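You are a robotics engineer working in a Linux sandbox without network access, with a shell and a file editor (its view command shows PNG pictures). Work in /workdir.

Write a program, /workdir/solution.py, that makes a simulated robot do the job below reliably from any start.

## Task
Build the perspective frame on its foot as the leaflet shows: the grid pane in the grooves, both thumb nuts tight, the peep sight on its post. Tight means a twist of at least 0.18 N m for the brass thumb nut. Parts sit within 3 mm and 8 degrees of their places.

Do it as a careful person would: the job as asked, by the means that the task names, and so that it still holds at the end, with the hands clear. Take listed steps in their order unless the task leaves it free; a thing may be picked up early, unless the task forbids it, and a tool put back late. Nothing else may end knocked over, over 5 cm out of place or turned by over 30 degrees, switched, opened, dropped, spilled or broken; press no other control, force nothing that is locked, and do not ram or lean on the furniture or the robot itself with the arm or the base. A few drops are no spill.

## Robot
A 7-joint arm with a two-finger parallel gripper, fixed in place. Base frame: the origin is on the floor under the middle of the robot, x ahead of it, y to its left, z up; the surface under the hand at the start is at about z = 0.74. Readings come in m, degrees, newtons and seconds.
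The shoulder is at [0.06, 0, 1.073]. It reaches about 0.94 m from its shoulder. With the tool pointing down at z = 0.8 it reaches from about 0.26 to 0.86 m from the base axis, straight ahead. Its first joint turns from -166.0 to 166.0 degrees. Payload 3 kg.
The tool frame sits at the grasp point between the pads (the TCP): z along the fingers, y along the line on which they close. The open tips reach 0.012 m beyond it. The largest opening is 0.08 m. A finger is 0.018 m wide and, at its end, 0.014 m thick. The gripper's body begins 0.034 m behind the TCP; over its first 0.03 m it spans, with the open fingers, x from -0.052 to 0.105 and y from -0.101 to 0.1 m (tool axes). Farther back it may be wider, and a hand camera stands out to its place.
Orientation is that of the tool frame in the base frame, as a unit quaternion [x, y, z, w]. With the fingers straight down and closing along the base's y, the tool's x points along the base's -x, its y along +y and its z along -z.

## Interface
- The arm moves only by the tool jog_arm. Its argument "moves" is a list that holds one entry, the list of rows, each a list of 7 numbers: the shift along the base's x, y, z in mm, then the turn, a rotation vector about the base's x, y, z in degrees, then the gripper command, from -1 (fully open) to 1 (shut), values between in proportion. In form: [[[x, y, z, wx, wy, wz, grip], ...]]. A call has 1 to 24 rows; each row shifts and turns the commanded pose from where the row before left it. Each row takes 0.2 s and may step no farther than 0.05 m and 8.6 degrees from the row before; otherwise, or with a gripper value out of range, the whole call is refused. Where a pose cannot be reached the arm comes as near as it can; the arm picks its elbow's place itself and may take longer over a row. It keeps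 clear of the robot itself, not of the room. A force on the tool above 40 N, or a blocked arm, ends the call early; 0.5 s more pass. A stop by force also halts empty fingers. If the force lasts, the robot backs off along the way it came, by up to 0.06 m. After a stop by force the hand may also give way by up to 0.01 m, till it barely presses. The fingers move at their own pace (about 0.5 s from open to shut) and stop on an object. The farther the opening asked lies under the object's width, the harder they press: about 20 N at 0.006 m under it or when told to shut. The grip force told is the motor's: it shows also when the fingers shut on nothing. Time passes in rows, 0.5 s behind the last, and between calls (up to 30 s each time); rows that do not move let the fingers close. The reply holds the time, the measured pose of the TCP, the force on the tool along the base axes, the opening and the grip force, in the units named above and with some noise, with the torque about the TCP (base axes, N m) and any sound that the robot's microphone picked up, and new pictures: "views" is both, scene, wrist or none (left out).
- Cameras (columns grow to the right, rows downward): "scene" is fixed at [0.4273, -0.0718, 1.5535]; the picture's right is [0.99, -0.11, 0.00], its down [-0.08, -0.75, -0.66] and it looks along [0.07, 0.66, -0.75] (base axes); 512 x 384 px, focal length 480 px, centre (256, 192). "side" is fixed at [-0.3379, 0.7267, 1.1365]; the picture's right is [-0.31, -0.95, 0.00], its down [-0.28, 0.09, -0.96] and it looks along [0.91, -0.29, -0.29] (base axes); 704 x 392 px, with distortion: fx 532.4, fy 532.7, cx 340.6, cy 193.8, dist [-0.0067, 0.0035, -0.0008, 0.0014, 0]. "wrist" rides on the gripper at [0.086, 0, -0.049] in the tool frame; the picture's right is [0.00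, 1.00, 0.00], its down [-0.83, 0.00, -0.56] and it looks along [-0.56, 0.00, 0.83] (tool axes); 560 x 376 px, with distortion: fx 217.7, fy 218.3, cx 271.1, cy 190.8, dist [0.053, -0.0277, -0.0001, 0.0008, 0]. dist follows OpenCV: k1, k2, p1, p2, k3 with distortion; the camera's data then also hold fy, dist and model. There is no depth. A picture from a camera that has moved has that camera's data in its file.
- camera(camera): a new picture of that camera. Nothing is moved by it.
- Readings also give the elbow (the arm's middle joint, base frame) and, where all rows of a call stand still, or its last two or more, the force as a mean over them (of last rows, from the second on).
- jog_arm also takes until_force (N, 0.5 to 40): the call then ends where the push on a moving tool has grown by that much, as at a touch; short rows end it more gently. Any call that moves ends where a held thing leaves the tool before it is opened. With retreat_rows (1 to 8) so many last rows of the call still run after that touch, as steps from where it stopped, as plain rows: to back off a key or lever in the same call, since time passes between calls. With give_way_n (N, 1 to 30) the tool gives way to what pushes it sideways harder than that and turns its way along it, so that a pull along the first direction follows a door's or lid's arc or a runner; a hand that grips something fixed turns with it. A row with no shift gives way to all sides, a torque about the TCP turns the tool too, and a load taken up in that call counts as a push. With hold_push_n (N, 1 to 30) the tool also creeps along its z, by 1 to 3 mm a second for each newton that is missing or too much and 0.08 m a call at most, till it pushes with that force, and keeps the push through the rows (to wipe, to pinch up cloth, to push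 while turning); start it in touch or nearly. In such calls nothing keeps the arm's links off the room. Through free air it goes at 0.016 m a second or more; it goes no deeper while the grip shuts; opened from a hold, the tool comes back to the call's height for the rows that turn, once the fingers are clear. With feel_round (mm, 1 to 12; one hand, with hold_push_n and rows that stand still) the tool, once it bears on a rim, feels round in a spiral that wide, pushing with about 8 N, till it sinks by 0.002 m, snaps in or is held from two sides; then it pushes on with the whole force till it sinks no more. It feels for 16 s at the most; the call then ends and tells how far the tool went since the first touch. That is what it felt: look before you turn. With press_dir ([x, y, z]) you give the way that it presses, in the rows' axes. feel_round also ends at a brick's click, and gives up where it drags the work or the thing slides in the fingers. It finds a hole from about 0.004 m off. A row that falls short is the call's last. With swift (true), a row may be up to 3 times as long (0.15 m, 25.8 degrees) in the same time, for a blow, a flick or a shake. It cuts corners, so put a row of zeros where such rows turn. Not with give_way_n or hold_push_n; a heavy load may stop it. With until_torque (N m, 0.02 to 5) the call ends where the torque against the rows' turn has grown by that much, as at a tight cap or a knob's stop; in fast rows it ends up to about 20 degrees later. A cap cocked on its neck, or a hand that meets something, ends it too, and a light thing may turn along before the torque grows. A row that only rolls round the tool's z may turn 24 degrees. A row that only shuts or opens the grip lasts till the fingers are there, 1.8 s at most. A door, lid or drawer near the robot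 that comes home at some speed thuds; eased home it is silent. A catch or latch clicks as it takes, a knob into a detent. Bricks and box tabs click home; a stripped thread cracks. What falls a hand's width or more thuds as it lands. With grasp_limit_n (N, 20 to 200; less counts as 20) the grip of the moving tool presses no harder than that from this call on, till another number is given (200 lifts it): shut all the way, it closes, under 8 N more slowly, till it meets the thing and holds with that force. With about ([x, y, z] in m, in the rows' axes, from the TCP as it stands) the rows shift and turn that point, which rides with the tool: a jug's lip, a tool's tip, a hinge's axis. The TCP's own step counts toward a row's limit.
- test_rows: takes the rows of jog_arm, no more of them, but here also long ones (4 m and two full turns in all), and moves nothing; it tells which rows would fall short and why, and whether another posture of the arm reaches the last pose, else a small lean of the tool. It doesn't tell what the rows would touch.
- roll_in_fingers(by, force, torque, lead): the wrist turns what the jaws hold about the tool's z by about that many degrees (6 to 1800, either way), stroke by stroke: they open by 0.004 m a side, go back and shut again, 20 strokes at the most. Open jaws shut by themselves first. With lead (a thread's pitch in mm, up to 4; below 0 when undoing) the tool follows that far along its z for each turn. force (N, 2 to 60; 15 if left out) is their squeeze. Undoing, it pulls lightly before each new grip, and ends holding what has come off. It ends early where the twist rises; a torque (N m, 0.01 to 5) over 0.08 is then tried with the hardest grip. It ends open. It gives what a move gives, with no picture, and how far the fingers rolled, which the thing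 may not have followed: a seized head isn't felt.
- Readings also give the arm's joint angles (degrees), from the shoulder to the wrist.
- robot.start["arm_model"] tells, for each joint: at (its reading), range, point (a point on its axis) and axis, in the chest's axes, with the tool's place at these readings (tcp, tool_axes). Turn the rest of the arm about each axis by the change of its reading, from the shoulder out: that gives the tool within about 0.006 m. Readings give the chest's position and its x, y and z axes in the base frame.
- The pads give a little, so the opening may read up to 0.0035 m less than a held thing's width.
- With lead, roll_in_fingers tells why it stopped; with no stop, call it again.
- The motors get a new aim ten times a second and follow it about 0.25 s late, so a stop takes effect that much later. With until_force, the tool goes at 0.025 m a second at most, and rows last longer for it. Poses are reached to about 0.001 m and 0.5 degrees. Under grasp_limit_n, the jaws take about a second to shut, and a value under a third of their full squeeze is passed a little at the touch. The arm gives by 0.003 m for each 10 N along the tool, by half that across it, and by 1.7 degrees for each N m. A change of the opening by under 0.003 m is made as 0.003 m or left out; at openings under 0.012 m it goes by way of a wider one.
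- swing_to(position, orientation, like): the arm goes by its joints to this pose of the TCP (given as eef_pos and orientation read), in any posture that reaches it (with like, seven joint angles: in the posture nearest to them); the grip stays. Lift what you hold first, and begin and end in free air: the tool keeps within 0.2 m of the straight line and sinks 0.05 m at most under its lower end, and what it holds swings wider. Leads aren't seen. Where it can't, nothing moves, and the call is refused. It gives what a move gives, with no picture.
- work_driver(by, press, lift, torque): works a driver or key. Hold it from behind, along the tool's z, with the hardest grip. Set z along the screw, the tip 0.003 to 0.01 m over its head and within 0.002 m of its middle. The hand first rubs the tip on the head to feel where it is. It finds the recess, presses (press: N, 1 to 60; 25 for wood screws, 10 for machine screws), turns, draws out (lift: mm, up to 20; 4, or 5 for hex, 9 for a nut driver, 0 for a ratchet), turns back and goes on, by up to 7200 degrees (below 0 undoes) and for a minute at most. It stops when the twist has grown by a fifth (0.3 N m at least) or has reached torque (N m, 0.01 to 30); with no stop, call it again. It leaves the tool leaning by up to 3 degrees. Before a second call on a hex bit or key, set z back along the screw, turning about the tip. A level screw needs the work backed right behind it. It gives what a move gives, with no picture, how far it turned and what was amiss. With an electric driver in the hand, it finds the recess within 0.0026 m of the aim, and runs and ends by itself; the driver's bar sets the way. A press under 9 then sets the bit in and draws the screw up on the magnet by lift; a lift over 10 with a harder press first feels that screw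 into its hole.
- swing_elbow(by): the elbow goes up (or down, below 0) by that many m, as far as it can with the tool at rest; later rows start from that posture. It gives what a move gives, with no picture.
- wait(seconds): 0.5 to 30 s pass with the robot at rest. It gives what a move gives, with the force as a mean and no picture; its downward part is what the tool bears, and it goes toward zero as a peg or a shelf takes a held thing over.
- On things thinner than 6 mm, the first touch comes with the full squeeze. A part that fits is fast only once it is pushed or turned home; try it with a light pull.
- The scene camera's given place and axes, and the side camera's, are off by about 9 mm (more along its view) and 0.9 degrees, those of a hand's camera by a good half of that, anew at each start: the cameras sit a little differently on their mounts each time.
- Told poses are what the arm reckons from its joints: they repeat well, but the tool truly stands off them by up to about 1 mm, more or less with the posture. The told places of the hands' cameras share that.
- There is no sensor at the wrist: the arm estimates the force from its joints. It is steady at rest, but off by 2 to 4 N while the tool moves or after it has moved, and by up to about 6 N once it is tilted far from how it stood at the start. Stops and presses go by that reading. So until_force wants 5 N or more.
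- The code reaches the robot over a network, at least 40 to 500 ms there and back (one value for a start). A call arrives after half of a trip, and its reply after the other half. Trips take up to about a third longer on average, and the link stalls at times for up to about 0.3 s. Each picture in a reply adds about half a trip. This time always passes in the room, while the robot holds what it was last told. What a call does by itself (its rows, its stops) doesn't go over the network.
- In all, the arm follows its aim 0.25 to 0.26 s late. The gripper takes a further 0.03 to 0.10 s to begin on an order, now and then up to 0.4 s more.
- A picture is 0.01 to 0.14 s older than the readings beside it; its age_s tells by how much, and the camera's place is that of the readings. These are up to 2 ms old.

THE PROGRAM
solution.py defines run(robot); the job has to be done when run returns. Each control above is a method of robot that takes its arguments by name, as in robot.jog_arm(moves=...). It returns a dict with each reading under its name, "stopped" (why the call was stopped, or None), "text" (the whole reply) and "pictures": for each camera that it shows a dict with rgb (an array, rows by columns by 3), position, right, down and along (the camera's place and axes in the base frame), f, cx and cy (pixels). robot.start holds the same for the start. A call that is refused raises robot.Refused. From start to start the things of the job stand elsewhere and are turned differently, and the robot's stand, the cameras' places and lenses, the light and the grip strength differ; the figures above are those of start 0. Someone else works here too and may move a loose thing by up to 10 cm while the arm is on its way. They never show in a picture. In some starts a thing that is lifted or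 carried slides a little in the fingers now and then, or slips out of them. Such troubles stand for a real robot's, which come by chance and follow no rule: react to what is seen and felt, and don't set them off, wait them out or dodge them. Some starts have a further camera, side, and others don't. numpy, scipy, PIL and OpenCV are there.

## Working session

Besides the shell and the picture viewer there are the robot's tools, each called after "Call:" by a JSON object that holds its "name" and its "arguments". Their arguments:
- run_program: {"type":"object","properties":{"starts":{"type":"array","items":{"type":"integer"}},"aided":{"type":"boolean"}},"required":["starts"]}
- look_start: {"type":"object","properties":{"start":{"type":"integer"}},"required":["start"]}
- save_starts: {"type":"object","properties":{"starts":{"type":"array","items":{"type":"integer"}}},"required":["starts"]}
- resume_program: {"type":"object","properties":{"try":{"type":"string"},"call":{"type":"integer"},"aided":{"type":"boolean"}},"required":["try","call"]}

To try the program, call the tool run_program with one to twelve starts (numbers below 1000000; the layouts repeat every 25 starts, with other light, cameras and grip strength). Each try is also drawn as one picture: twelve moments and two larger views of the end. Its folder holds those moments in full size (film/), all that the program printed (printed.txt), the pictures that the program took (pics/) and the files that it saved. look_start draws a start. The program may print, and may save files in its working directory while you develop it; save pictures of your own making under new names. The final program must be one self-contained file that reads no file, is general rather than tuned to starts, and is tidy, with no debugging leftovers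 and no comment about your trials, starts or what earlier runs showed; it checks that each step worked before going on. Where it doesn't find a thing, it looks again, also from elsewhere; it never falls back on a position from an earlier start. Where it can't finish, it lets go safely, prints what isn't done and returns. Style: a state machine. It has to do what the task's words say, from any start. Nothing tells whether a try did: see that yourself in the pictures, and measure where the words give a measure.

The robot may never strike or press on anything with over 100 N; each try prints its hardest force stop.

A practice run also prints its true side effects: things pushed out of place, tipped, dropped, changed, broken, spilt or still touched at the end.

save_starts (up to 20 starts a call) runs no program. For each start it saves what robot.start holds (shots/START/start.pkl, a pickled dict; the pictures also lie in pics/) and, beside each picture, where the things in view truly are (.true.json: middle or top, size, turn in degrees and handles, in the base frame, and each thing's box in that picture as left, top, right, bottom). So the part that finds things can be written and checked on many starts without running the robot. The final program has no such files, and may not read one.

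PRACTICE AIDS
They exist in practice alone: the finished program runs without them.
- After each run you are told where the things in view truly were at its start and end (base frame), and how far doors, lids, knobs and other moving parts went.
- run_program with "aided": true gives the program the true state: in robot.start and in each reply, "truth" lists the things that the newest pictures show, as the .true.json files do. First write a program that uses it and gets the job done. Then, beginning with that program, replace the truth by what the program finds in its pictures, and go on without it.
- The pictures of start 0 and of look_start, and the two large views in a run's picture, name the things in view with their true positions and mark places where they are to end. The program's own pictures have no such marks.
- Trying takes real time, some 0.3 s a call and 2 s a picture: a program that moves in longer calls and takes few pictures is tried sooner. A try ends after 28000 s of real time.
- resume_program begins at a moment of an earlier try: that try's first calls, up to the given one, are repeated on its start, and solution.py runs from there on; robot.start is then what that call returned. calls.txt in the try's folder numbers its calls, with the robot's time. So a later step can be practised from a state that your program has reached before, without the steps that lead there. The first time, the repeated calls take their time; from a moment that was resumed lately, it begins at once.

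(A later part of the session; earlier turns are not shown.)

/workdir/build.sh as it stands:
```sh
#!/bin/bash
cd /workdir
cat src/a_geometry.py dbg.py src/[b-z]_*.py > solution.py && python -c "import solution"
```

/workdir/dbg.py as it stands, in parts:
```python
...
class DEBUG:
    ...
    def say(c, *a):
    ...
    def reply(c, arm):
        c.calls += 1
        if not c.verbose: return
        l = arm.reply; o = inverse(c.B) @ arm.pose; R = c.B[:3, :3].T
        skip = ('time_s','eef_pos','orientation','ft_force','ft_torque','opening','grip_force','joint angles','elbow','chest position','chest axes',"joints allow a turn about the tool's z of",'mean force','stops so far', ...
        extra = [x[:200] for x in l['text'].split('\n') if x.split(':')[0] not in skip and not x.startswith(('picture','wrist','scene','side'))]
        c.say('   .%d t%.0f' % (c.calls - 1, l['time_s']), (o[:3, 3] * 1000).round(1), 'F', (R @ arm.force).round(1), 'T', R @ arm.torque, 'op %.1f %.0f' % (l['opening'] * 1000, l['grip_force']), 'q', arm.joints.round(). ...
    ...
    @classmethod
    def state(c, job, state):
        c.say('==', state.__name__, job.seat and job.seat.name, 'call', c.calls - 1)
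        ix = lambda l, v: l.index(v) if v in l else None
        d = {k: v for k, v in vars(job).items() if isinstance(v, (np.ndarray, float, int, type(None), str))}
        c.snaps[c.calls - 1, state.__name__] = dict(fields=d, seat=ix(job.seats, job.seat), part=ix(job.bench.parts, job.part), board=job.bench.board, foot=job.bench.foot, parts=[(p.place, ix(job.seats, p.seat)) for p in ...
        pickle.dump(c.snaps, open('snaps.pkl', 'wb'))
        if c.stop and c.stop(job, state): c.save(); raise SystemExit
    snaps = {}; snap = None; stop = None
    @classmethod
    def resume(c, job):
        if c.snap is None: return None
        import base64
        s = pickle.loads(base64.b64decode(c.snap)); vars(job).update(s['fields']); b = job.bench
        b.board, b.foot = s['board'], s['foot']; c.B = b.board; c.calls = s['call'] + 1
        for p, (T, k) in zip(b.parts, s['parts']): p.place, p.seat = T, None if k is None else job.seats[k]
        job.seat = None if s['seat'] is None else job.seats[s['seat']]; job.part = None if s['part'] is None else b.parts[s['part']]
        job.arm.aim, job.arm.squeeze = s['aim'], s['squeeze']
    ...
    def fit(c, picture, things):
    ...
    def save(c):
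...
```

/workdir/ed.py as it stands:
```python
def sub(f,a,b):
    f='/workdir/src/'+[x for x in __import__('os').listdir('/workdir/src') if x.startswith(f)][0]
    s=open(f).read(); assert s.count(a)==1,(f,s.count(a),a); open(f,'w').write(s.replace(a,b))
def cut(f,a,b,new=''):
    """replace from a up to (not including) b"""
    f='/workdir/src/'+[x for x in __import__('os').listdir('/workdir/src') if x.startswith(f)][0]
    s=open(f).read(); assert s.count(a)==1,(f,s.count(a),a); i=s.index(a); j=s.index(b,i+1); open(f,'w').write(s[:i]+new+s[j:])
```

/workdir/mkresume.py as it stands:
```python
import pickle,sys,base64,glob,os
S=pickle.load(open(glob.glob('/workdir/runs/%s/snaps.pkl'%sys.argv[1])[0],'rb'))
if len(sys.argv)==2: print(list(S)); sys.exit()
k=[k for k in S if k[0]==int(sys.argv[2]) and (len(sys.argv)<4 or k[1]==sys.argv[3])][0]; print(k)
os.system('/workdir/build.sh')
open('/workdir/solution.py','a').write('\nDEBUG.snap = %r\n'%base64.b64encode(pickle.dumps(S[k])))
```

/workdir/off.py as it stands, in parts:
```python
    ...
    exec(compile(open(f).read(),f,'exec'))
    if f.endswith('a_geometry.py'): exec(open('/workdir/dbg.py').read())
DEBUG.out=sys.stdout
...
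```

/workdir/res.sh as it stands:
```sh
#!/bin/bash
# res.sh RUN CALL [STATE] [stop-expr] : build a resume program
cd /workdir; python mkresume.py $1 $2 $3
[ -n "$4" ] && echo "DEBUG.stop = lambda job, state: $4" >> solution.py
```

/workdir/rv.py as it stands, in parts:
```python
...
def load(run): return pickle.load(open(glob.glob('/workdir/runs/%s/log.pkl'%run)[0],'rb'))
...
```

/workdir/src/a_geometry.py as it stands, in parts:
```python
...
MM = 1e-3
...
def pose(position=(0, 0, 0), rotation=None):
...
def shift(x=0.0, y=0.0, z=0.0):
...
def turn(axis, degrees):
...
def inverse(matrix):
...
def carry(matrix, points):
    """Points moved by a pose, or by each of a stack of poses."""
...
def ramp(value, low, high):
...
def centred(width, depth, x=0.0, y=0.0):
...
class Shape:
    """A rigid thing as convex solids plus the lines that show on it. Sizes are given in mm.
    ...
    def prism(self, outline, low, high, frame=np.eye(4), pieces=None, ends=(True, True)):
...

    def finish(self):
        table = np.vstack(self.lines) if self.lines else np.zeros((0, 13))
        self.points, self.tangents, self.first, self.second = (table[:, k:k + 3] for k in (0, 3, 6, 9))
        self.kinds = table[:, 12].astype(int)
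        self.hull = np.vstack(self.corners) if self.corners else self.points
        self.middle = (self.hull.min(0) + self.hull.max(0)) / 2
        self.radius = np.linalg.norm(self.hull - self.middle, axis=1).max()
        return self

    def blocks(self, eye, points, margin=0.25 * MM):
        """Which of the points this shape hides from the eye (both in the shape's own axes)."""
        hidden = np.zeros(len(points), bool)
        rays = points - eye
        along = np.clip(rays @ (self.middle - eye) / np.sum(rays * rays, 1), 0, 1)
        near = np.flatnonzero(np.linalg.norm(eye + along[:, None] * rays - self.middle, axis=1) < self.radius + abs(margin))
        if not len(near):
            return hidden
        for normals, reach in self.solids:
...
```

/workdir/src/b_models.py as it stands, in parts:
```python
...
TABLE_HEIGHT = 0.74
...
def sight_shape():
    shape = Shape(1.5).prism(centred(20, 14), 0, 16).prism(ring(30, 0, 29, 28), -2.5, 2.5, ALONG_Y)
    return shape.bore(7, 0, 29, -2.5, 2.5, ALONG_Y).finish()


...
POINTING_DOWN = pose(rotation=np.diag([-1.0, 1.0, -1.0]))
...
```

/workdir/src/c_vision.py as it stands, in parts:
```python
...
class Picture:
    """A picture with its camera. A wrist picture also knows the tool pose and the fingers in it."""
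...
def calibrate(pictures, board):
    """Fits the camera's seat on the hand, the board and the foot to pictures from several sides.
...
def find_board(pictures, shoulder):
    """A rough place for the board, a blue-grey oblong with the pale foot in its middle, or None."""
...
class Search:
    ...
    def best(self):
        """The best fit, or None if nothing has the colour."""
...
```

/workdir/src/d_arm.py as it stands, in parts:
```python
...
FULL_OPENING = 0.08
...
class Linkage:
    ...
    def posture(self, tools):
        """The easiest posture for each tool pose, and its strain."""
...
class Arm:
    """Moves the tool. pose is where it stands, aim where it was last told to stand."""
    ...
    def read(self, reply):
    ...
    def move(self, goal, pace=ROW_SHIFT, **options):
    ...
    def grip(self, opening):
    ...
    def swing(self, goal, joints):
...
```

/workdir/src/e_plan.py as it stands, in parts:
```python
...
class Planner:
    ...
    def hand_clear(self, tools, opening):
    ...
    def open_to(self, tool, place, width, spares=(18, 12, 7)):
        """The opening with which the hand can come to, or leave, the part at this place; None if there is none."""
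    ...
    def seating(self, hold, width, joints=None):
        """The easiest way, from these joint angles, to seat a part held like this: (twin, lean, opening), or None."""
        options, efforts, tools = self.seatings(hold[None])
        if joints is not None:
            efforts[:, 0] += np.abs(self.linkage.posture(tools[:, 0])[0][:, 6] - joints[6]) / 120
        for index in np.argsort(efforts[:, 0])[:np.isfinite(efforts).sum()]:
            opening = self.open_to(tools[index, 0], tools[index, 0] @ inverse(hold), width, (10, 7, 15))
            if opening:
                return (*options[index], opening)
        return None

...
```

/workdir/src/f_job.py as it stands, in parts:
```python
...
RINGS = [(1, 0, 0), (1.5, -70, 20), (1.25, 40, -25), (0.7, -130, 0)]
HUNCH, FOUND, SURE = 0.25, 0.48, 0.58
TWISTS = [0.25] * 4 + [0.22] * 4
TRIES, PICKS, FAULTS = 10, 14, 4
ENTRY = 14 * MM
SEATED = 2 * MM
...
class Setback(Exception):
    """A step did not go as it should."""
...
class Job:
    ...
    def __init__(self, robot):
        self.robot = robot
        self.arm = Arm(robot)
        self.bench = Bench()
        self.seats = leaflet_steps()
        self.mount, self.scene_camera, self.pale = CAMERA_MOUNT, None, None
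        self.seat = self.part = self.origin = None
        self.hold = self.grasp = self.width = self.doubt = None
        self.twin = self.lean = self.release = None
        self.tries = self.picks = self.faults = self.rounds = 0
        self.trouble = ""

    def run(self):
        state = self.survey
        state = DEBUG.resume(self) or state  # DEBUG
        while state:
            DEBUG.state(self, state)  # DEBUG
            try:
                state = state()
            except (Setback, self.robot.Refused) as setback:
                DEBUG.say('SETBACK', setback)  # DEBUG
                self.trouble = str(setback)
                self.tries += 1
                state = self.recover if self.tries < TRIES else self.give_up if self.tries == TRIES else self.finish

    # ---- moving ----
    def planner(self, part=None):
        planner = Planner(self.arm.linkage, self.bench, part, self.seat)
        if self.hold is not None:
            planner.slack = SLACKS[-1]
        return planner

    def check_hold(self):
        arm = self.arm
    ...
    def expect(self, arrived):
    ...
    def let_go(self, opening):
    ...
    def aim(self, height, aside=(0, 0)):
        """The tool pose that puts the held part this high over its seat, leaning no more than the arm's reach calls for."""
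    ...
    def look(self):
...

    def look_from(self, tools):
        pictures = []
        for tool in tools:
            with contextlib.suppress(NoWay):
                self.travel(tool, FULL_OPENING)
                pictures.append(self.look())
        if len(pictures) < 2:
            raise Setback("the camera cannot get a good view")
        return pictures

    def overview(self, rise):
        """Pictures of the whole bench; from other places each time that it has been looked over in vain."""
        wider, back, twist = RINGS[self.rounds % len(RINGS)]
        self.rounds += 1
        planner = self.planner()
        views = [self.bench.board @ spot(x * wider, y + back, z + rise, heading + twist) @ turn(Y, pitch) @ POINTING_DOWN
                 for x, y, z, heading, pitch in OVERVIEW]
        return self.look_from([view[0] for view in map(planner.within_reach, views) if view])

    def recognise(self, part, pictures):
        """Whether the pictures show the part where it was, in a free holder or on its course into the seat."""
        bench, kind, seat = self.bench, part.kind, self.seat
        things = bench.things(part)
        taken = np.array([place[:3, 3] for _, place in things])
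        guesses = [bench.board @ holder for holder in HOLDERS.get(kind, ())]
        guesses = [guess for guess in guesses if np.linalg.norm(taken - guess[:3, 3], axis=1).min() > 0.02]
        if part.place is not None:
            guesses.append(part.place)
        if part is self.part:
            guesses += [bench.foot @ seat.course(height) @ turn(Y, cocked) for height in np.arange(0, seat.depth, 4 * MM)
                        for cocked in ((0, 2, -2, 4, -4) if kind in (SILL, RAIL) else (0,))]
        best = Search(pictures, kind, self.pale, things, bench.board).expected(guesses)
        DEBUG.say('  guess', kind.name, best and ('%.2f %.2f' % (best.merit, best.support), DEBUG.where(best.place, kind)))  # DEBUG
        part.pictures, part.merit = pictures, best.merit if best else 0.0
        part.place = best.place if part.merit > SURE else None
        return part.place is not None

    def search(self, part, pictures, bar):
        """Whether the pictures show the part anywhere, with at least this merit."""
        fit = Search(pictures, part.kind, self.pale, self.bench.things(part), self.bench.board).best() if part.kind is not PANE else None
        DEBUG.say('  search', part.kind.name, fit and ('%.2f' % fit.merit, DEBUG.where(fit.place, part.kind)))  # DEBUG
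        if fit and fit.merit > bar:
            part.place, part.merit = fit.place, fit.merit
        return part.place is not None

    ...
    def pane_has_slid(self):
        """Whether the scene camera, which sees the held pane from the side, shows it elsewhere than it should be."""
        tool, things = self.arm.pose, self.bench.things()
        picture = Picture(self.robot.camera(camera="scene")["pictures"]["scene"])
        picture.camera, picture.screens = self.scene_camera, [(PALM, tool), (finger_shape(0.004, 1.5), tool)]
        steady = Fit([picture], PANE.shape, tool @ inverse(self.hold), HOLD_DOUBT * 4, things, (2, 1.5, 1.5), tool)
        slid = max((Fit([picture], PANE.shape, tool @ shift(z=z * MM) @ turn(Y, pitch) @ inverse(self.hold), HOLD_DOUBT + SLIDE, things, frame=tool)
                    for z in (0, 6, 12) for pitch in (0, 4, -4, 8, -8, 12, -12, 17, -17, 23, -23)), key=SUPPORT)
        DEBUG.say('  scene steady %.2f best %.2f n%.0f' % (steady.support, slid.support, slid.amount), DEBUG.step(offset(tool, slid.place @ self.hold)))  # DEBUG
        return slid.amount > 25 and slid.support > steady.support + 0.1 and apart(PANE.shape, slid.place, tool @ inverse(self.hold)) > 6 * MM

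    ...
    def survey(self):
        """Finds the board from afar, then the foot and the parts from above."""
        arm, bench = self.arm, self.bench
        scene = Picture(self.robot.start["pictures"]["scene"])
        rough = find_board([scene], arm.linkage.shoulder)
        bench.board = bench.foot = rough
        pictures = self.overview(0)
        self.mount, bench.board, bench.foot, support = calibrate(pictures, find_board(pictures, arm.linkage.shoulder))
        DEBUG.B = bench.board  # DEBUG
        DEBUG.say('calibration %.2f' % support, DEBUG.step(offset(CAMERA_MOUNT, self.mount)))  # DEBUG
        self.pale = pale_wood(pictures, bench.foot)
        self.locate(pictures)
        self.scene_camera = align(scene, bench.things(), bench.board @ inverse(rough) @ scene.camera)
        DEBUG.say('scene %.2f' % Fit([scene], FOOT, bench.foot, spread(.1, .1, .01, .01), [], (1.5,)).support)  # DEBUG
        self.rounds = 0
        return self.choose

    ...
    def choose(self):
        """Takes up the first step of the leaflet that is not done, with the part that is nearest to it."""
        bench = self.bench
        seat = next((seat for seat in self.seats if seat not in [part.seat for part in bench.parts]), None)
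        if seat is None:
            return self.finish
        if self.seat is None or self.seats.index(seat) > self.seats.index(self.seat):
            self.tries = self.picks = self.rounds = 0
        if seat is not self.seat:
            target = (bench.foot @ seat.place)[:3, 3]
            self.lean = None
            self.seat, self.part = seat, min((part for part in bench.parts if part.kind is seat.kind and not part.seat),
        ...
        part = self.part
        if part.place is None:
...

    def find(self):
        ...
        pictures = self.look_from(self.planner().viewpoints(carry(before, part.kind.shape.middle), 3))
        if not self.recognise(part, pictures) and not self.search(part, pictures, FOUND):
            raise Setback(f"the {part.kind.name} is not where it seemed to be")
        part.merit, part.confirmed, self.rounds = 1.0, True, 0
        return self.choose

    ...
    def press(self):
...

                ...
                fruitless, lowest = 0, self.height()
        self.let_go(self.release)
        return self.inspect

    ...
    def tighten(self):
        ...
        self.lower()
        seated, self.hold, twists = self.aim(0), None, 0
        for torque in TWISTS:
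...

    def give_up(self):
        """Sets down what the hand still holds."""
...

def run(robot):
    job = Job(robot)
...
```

```bash
cd /workdir && cat > e1.py <<'EOF'
from ed import *
sub('b','shape = Shape(1.5).prism(centred(20, 14), 0, 16)','shape = Shape(1.5, 6).prism(centred(20, 14), 0, 16)')
# closed fingers must clear the seat as well
sub('e','''            opening = self.open_to(tools[index, 0], tools[index, 0] @ inverse(hold), width, (10, 7, 15))
            if opening:
''','''            tool = tools[index, 0]
            opening = self.hand_clear(tool, round(width, 3)) and self.open_to(tool, tool @ inverse(hold), width, (10, 7, 15))
            if opening:
''')
sub('f','HUNCH, FOUND, SURE = 0.25, 0.48, 0.58\nTWISTS = [0.25] * 4 + [0.22] * 4\nTRIES, PICKS, FAULTS = 10, 14, 4\n',
 'HUNCH, FAINT, FOUND, SURE = 0.25, 0.38, 0.48, 0.58\nSTEPS, TRIES, PICKS, FAULTS, ROLLS = 320, 8, 12, 4, 16\nTWIST, LEAST_TWIST = 0.25, 0.22\n')
sub('f','self.tries = self.picks = self.faults = self.rounds = 0','self.furthest = self.tries = self.picks = self.faults = self.rounds = 0')
sub('f','self.trouble = ""','self.trouble = "it took too many steps"')
cut('f','        while state:\n','    # ---- moving','''        for _ in range(STEPS):
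            DEBUG.state(self, state)  # DEBUG
            try:
                state = state()
            except self.mishaps as setback:
                DEBUG.setback(setback)  # DEBUG
                self.trouble, self.tries, state = str(setback), self.tries + 1, self.recover
            if state is None or self.tries >= TRIES:
                break
            if DEBUG.late(): break  # DEBUG
        self.finish()

''')
sub('f','''        self.arm = Arm(robot)
''','''        self.mishaps = (Setback, robot.Refused, ValueError)
        self.arm = Arm(robot)
''')
sub('f','''    def recognise(self, part, pictures):
        """Whether the pictures show the part where it was, in a free holder or on its course into the seat."""''','''    def recognise(self, part, pictures, bar=SURE):
        """Whether the pictures surely show the part where it was, in a free holder or on its course into the seat.

        Its place is kept if it has more merit than the bar.
        """''')
sub('f','''        part.place = best.place if part.merit > SURE else None
        return part.place is not None
''','''        part.place = best.place if part.merit > bar else None
        return part.merit > SURE
''')
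sub('f','''        if fit and fit.merit > bar:
''','''        if fit and part.place is not None:
            bar = part.merit + 0.2 * ramp(np.linalg.norm(carry(fit.place - part.place, part.kind.shape.middle)), 0, 0.06)
        if fit and fit.merit > bar:
''')
sub('f','''        if not self.recognise(part, pictures) and not self.search(part, pictures, FOUND):
            raise Setback(f"the {part.kind.name} is not where it seemed to be")
        part.merit, part.confirmed, self.rounds = 1.0, True, 0
''','''        if not self.recognise(part, pictures, FAINT) and not self.search(part, pictures, FOUND):
            raise Setback(f"the {part.kind.name} is not where it seemed to be")
        if part.merit > SURE or np.linalg.norm(carry(part.place - before, part.kind.shape.middle)) < 0.04:
            part.merit, part.confirmed, self.rounds = 1.0, True, 0
''')
cut('f','        scene = Picture(self.robot.start["pictures"]["scene"])','        DEBUG.B = bench.board','''        scene = Picture(self.robot.camera(camera="scene")["pictures"]["scene"])
        rough = find_board([scene], arm.linkage.shoulder)
        if rough is None or self.tries % 2:
            rough = find_board([scene, *self.look_round()], arm.linkage.shoulder)
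        if rough is None:
            raise Setback("the parts board is nowhere to be seen")
        bench.board = bench.foot = rough
        pictures = self.overview(0)
        closer = find_board(pictures, arm.linkage.shoulder)
        self.mount, bench.board, bench.foot, support = calibrate(pictures, rough if closer is None else closer)
        if support < 0.6:
            raise Setback("the board and the foot are not clear to see")
''')
sub('f','''    def overview(self, rise):''','''    def look_round(self):
        """Pictures of all sides from high over where the hand stands."""
        arm, pictures = self.arm, []
        over = shift(*arm.pose[:2, 3], TABLE_HEIGHT + 0.42)
        self.expect(arm.move(pose(over[:3, 3], arm.pose[:3, :3]), until_force=15))
        for heading in range(0, 360, 90):
            tool = over @ turn(Z, heading) @ POINTING_DOWN
            joints, strain = arm.linkage.posture(tool)
            if np.isfinite(strain[0]):
                self.expect(arm.swing(tool, joints[0]))
                pictures.append(self.look())
        return pictures

    def overview(self, rise):''')
sub('f','''        if seat is None:
            return self.finish
        if self.seat is None or self.seats.index(seat) > self.seats.index(self.seat):
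            self.tries = self.picks = self.rounds = 0
''','''        if seat is None:
            return None
        if self.seats.index(seat) > self.furthest:
            self.furthest = self.seats.index(seat)
            self.tries = self.picks = self.rounds = 0
''')
cut('f','        seated, self.hold, twists = self.aim(0), None, 0','        self.let_go(self.release)\n        if twists','''        seated, height = self.aim(0)[:3, 3], self.height()
        self.hold, twists, slips = None, 0, 0
        for _ in range(ROLLS):
            torque = TWIST if slips < 2 else LEAST_TWIST
            arm.read(self.robot.roll_in_fingers(by=200 if twists else 480, force=15, torque=torque, lead=1))
            DEBUG.say('  rolled', [x[:90] for x in arm.reply["text"].split(chr(10)) if x.startswith(('fingers', 'strokes', 'stopped', 'sound'))], 'off', (DEBUG.B[:3, :3].T @ (arm.pose[:3, 3] - seated) * 1000).round(1), 'op %.1f' % (arm.opening * 1000))  # DEBUG
            twists = twists + 1 if "rose to the torque" in arm.stopped else 0
            slips += "strokes slip" in arm.stopped
            if twists == 2 or arm.opening < self.width - 4 * MM:
                break
            height = max(0, height - arm.reply["fingers rolled"] / 360 * MM)
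            if np.linalg.norm(seated + height * Z - arm.pose[:3, 3]) > 1 * MM:
                arm.squeeze = 1 - 2 * (self.width + 8 * MM) / FULL_OPENING
                arm.move(pose(seated + height * Z, arm.aim[:3, :3]), until_force=8)
''')
cut('f','    def give_up(self):','def run(robot)','''    def finish(self):
        """Sets down what the hand still holds, clears the hand away, and tells what is left undone."""
        arm = self.arm
        for step in (self.recover, self.park):
            with contextlib.suppress(*self.mishaps):
                if self.hold is not None:
                    step()
        with contextlib.suppress(*self.mishaps):
            if self.hold is not None:
                arm.move(shift(z=-0.3) @ arm.pose, until_force=8)
                arm.grip(self.width + 12 * MM)
            arm.move(shift(z=80 * MM) @ arm.pose, until_force=15)
        undone = [seat.name for seat in self.seats if seat not in [part.seat for part in self.bench.parts]]
        print(f"Stopped because {self.trouble}. Not done: {', '.join(undone)}." if undone else "The frame is built.")


''')
EOF
python e1.py && python - <<'EOF'
s=open('/workdir/dbg.py').read()
s=s.replace("    snaps = {}; snap = None; stop = None\n","""    snaps = {}; snap = None; stop = None; born = time.time()
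    @classmethod
    def late(c):
        late = time.time() - c.born > 900
        if late: c.say('LATE')
        return late
    @classmethod
    def setback(c, e):
        import traceback
        c.say('SETBACK', e, traceback.format_exc() if isinstance(e, ValueError) else '')
""")
s=s.replace("c.say('==', state.__name__, job.seat and job.seat.name, 'call', c.calls - 1)","c.say('==', state.__name__, job.seat and job.seat.name, 'call', c.calls - 1, 'real %.0f' % (time.time() - c.born))")
open('/workdir/dbg.py','w').write(s)
EOF
./build.sh; cat ov.py; grep -rn "fingers rolled" runs/*/debug.txt | grep "^[^ ]*   \." | head -2 | cut -c1-400; python -c "
import pickle; s=pickle.load(open('shots/0/start.pkl','rb')); print(list(s))"
```

```text
import sys,glob,re
for d in sorted(glob.glob('/workdir/runs/%s_*'%sys.argv[1]),key=lambda s:int(s.split('start')[1])):
    try: L=open(d+'/debug.txt').read().split('\n')
    except Exception: print(d,'no debug'); continue
    n=int(d.split('start')[1]); seq='';last=None
    ab=dict(survey='S',review='R',choose='',find='f',pick='p',examine='',carry='c',park='k',regrip='g',insert='',press='i',slot='s',tighten='t',inspect='',recover='!',give_up='G',finish='F')
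    sets=[];t=''
    for l in L:
        if l.startswith('== '):
            w=l.split(); seat=' '.join(w[3:-2])
            if seat!=last and seat: seq+=' '+''.join(x[0] for x in seat.split()[:-1])+seat.split()[-1][:4]+':'; last=seat
            seq+=ab.get(w[1],'<%s>'%w[1]); call=w[-1]
        elif l.startswith('SETBACK'): sets.append('%s %s'%(call,l[8:60].replace('the ','')))
        elif l.endswith('SLID'): seq+='~'
        elif l.startswith('   .'): t=l.split()[1]
    print('%d(L%d) %s %s'%(n,n%25,t,seq))
    if sets: print('     ',' | '.join(sets)[:420])
runs/016_start17/debug.txt:339:   .159 t435 [ 91.7  60.4 192. ] F [-0.3 -0.1  0.1] T [-0.06 -0.11  0.04] op 41.2 0 q [ 36  58 -13  51  12  72 106]  ['fingers rolled: 1160.0', 'strokes: 7']
runs/016_start17/debug.txt:354:   .160 t495 [ 91.   59.4 189.6] F [ 0.5 -0.8  0.7] T [0.03 0.06 0.04] op 41.2 0 q [34 57 -9 52  9 71 98]  ['fingers rolled: 890.0', 'strokes: 6']
['stopped', 'text', 'time_s', 'eef_pos', 'orientation', 'ft_force', 'ft_torque', 'opening', 'grip_force', 'joint angles', 'elbow', 'chest position', 'chest axes', 'pictures', 'arm_model']
```

```bash
cd /workdir && cat > e1.py <<'EOF'
from ed import *
sub('f','''                arm.squeeze = 1 - 2 * (self.width + 8 * MM) / FULL_OPENING
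''','''                arm.grip(self.release)
''')
sub('f','''    def look_from(self, tools):''','''    def look_from_afar(self):
        DEBUG.calls += 1  # DEBUG
        return Picture(self.robot.camera(camera="scene")["pictures"]["scene"])

    def look_from(self, tools):''')
sub('f','''        scene = Picture(self.robot.camera(camera="scene")["pictures"]["scene"])
''','''        scene = self.look_from_afar()
''')
sub('f','''        picture = Picture(self.robot.camera(camera="scene")["pictures"]["scene"])
''','''        picture = self.look_from_afar()
''')
EOF
python e1.py && sed -i "s/w=l.split(); seat/w=l.split()[:-2] if ' real ' in l else l.split(); real=l.split()[-1]; seat/; s/print('%d(L%d) %s %s'%(n,n%25,t,seq))/print('%d(L%d) %s r%s %s'%(n,n%25,t,real,seq))/" ov.py && python - <<'EOF'
s=open('/workdir/dbg.py').read()
s=s.replace("        c.calls += 1\n","        c.calls += 1\n        if c.calls > 900: c.save(); raise SystemExit\n",1)
open('/workdir/dbg.py','w').write(s)
EOF
grep -n "^   \.21[5-7] " runs/031_start214/debug.txt | cut -c1-60; sed -n '215,219p' runs/031_start214/calls.txt; ./res.sh 031_start214 216 carry
```

```text
207:   .215 t647 [ 333.2 -109.5   74.7] F [-0.  -0.3 -2.7] T
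209:   .216 t648 [ 333.1 -109.4   74.5] F [-0.1 -0.4 -2.6] T
214:   .217 t650 [-79.2  18.5 330.9] F [-0.6 -0.2 -2.2] T [ 
215 644.4 s jog_arm
216 646.8 s jog_arm
217 647.6 s jog_arm
218 650.5 s swing_to
219 656.9 s jog_arm
(216, 'carry')
```

Call:
{"name": "resume_program", "arguments": {"try": "031_start214", "call": 217}}

```text
start 214: the program ran to its end; ended at 791 s after 24 calls; force stops 0; side effects: none; picture: runs/032_start214/film.png
truly, at the start (base frame, m): lipped sill middle [0.414, 0.711, 0.761], turned 45.0 degrees; head rail middle [0.254, 0.657, 0.758], turned 57.0 degrees; grooved stile middle [0.285, 0.769, 0.807], turned -45.0 degrees; grooved stile middle [0.355, 0.84, 0.807], turned -45.0 degrees; grid pane middle [0.767, 0.484, 0.81], turned -45.0 degrees; sight post middle [0.675, 0.449, 0.791], turned -45.0 degrees; peep sight middle [0.747, 0.383, 0.774], turned 56.0 degrees; brass thumb nut middle [0.692, 0.276, 0.759], turned -157.0 degrees; brass thumb nut middle [0.612, 0.346, 0.759], turned 80.0 degrees
truly, at the end (base frame, m): lipped sill middle [0.576, 0.632, 0.785], turned 135.0 degrees; head rail middle [0.576, 0.632, 0.904], turned 135.0 degrees; grooved stile middle [0.514, 0.694, 0.843], turned -46.0 degrees; grooved stile middle [0.638, 0.57, 0.843], turned 135.0 degrees; grid pane middle [0.576, 0.633, 0.842], turned 135.0 degrees; sight post middle [0.675, 0.449, 0.791], turned -45.0 degrees; peep sight middle [0.747, 0.382, 0.774], turned 56.0 degrees; brass thumb nut middle [0.513, 0.696, 0.917], turned 163.0 degrees; brass thumb nut middle [0.64, 0.568, 0.92], turned -12.0 degrees; frame foot middle [0.534, 0.59, 0.835], turned -45.0 degrees; frame parts board middle [0.534, 0.59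, 0.757], turned -45.0 degrees; perspective frame leaflet middle [0.735, 0.773, 0.873], turned -45.0 degrees
Stopped because the head rail does not go in. Not done: the left thumb nut, the post, the peep sight.
```

```bash
cd /workdir; cut -c1-200 runs/032_start214/debug.txt | head -70; ls -la --time-style=full-iso runs/032_start214
```

```text
   .0 t578 [691.6 276.4 813.7] F [-0.7  0.7 -2. ] T [-0.13 -0.11  0.  ] op 27.1 25 q [ 22  44   2  93  -2  43 -48]  
== carry the left thumb nut call 216 real 849
  seating 9.0 0.037 (-89.2,57.5,187.3) z[ 0.    0.13 -0.99] x-26
   .217 t580 [-79.4  18.6 330.5] F [-0.5  0.5 -1.7] T [0.06 0.03 0.09] op 27.1 25 q [ 57  44   1  54  -3  73 -51]  
   .218 t587 [-89.6  57.6 210.1] F [-0.4  0.2 -1.6] T [ 0.19 -0.2  -0.04] op 27.1 25 q [ 57  64   2  37  -3  71 -51]  
   .219 t588 [-89.6  57.6 210.2] F [-0.5  0.1 -1.5] T [ 0.18 -0.2  -0.04] op 27.1 26 q [ 57  64   2  37  -3  71 -51]  
  hold 0.78 [-0.02 0.26 0.01 | -0.09 0.30 -0.00] slid 0.78 [0.12 0.26 -0.09 | -0.13 0.67 -0.03] 
  foot 0.88 57 [-0.14 -0.61 -0.05 | -0.01 -0.00 0.01]
== insert the left thumb nut call 219 real 864
   .220 t589 [-89.3  57.1 200.4] F [-0.8 -0.8 -0.9] T [ 0.11 -0.3   0.17] op 27.1 25 q [ 57  65   2  36  -3  71 -51]  
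  over     [0.06 0.18 -0.02 | -0.03 0.13 -0.11] h 13.1 (5.1) lean 7.2 t 589 F [-0.8 -0.8 -0.9] 
== tighten the left thumb nut call 220 real 865
   .221 t591 [-89.4  57.2 194.4] F [-1.   2.7  0.2] T [-0.08 -0.17  0.19] op 27.1 25 q [ 56  65   2  37  -3  70 -51] stopped in row 6: the force on the tool changed by as much as was asked; the comman
  lowered  [-0.09 0.31 -0.03 | -0.01 0.11 -0.11] h 7.1 (-0.9) lean 7.1 t 591 F [-1.   2.7  0.2]  the force on the tool changed by
   .222 t628 [-90.4  58.1 195.6] F [-0.1  0.3 -0.1] T [ 0.11 -0.08  0.22] op 42.5 0 q [  51   65   16   39  -17   69 -109]  ['fingers rolled: 480.0', 'strokes: 5']
  rolled ['fingers rolled: 480.0', 'strokes: 5'] off [-1.1  1.1  8.3] op 42.5
   .223 t629 [-90.4  58.1 195.6] F [-0.1  0.5 -0.1] T [ 0.08 -0.06  0.23] op 37.4 0 q [  51   65   16   39  -17   69 -109]  
   .224 t630 [-88.6  56.4 194. ] F [-0.8 -0.  -0.8] T [-0.06 -0.09  0.21] op 37.4 0 q [  50   64   16   42  -17   68 -109]  
   .225 t659 [-89.8  57.6 195.5] F [-0.6 -0.2 -0.4] T [ 0.05 -0.23 -0.  ] op 41.0 0 q [55 63  5 42 -6 67  8]  ['fingers rolled: 480.0', 'strokes: 4']
  rolled ['fingers rolled: 480.0', 'strokes: 4'] off [-0.4  0.6  8.2] op 41.0
   .226 t659 [-89.8  57.6 195.5] F [-0.6 -0.1 -0.5] T [ 0.05 -0.23  0.01] op 37.2 0 q [55 63  5 42 -6 67  8]  
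   .227 t660 [-89.8  57.8 191.9] F [-0.5 -0.4  0.5] T [ 0.01 -0.28  0.09] op 37.2 0 q [55 63  5 42 -6 67  8]  
   .228 t697 [-89.9  57.2 193.9] F [ 0.6  1.1 -0.7] T [-0.11 -0.05  0.04] op 41.5 0 q [ 51  62  14  45 -16  65 -47]  ['fingers rolled: 480.0', 'strokes: 5']
  rolled ['fingers rolled: 480.0', 'strokes: 5'] off [-0.6  0.2  6.6] op 41.5
   .229 t698 [-89.9  57.2 193.9] F [ 0.5  0.9 -0.9] T [-0.08 -0.04  0.03] op 36.5 0 q [ 51  62  14  45 -16  65 -47]  
   .230 t699 [-89.8  57.2 190.6] F [ 0.4  1.1 -0.1] T [-0.07 -0.04  0.2 ] op 36.5 0 q [ 51  62  14  45 -16  65 -47]  
   .231 t728 [-89.7  58.7 191.2] F [-0.1  0.8 -1.5] T [-0.08 -0.21  0.17] op 42.5 0 q [58 63 -2 42 -1 67 68]  ['fingers rolled: 480.0', 'strokes: 4']
  rolled ['fingers rolled: 480.0', 'strokes: 4'] off [-0.4  1.7  3.9] op 42.5
   .232 t729 [-89.7  58.7 191.2] F [-0.1  0.8 -1.5] T [-0.08 -0.21  0.17] op 36.5 0 q [58 63 -2 42 -1 67 68]  
   .233 t730 [-90.   56.3 189.2] F [-0.1  1.1 -1.4] T [-0.16  0.01  0.15] op 36.5 0 q [58 62 -2 44 -1 65 68]  
   .234 t773 [-89.9  57.3 192.2] F [-0.6 -0.1 -0.6] T [-0.05 -0.12  0.04] op 42.0 0 q [ 54  62   8  43 -10  66   3] the twist at the wrist rose to the torque asked for ['fingers rolled: 337.0', 'strok
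  rolled ['fingers rolled: 337.0', 'strokes: 5', 'stopped: the twist at the wrist rose to the torque asked for'] off [-0.6  0.4  4.9] op 42.0
   .235 t774 [-89.9  57.3 192.2] F [-0.6  0.1 -0.8] T [-0.06 -0.12  0.04] op 37.0 0 q [ 54  62   8  43 -10  66   3]  
   .236 t774 [-89.3  56.4 188.6] F [-1.1 -0.   0.1] T [ 0.18 -0.24  0.24] op 37.0 0 q [ 54  62   8  45 -10  65   3]  
   .237 t786 [-89.5  55.8 187.7] F [-1.4  0.7  0.3] T [-0.18 -0.16  0.13] op 41.3 0 q [ 54  61   8  47 -10  64   6] the twist at the wrist rose to the torque asked for ['fingers rolled: 2.0', 'strokes
  rolled ['fingers rolled: 2.0', 'strokes: 2', 'stopped: the twist at the wrist rose to the torque asked for'] off [-0.2 -1.1  0.4] op 41.3
   .238 t787 [-89.5  55.8 187.7] F [-1.4  0.7  0. ] T [-0.2  -0.16  0.15] op 37.4 0 q [ 54  61   8  47 -10  64   6]  
   .239 t788 [-91.1  54.4 232.3] F [-1.8 -0.4 -0.6] T [ 0.04 -0.24  0.12] op 37.4 0 q [ 54  59   8  43 -10  69   5]  
LATE
   .240 t791 [-90.4  53.  292. ] F [-0.5 -0.1 -1.8] T [-0.03 -0.13  0.06] op 37.4 0 q [56 64  7 26 -9 81  4]  ['out of reach, approached as far as the arm can: row 2 (row 2: the arm is stretched; shor
total 2316
drwxr-xr-x  4 agent agent    4096 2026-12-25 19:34:00.653021399 +0000 .
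drwxr-xr-x 98 agent agent    4096 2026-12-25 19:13:01.436968287 +0000 ..
-rw-r--r--  1 agent agent    4791 1970-01-01 00:00:00.000000000 +0000 calls.txt
-rw-r--r--  1 agent agent    4929 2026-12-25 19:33:35.421020334 +0000 debug.txt
drwxr-xr-x  2 agent agent    4096 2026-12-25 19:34:00.625021397 +0000 film
-rw-r--r--  1 agent agent 1566594 1970-01-01 00:00:00.000000000 +0000 film.png
-rw-r--r--  1 agent agent  635055 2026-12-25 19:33:35.427769824 +0000 log.pkl
drwxr-xr-x  2 agent agent    4096 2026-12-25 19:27:26.847330235 +0000 pics
-rw-r--r--  1 agent agent     102 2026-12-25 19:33:35.421020334 +0000 printed.txt
-rw-r--r--  1 agent agent    5605 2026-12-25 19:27:28.367588682 +0000 snaps.pkl
-rw-r--r--  1 agent agent  117812 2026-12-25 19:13:01.458422981 +0000 solution.py
```

```bash
cd /workdir && for d in runs/021_* runs/023_* runs/030_*; do echo $d $(stat -c %y $d/solution.py | cut -c12-19) $(stat -c %y $d/debug.txt | cut -c12-19) $(stat -c %y $d | cut -c12-19) $(grep "^   \." $d/debug.txt | tail -1 | awk '{print $2}'); done; uptime
```

```text
runs/021_start200 07:42:21 08:01:43 08:02:05 t1036
runs/021_start201 07:42:22 07:59:45 08:00:02 t814
runs/021_start203 07:42:22 07:55:51 07:56:08 t594
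runs/021_start205 07:42:36 08:49:19 08:50:26 t2748
runs/021_start207 07:42:48 08:01:50 08:02:10 t1046
runs/021_start208 07:42:34 08:06:31 08:06:58 t1333
runs/021_start209 07:42:36 08:03:24 08:03:52 t1171
runs/021_start210 07:42:36 07:57:52 07:58:09 t775
runs/021_start211 07:42:50 08:00:16 08:00:34 t816
runs/021_start212 07:42:51 08:01:35 08:01:55 t973
runs/021_start213 07:42:22 08:02:04 08:02:22 t988
runs/021_start215 07:42:51 07:58:38 07:58:54 t735
runs/023_start205 09:14:17 09:27:50 09:28:17 t670
runs/023_start217 09:14:33 09:36:08 09:36:38 t923
runs/023_start218 09:14:32 09:33:43 09:34:14 t840
runs/023_start219 09:14:18 09:32:54 09:33:27 t802
runs/023_start220 09:14:18 09:32:49 09:33:24 t786
runs/023_start221 09:14:46 09:35:06 09:35:40 t998
runs/023_start222 09:14:33 09:31:53 09:32:19 t751
runs/023_start223 09:14:33 09:34:41 09:35:12 t878
runs/023_start224 09:14:18 09:33:40 09:34:11 t850
runs/030_start204 10:55:55 11:04:25 11:04:42 t376
runs/030_start214 10:55:56 11:02:40 11:02:53 t289
 19:34:32 up 16:10,  0 users,  load average: 0.36, 0.10, 0.06
```

```bash
cd /workdir && sed -i 's/c.born > 900/c.born > 1900/' dbg.py && ./build.sh && rm -rf runs/031_start214/pics
```

```text
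(no output)
```

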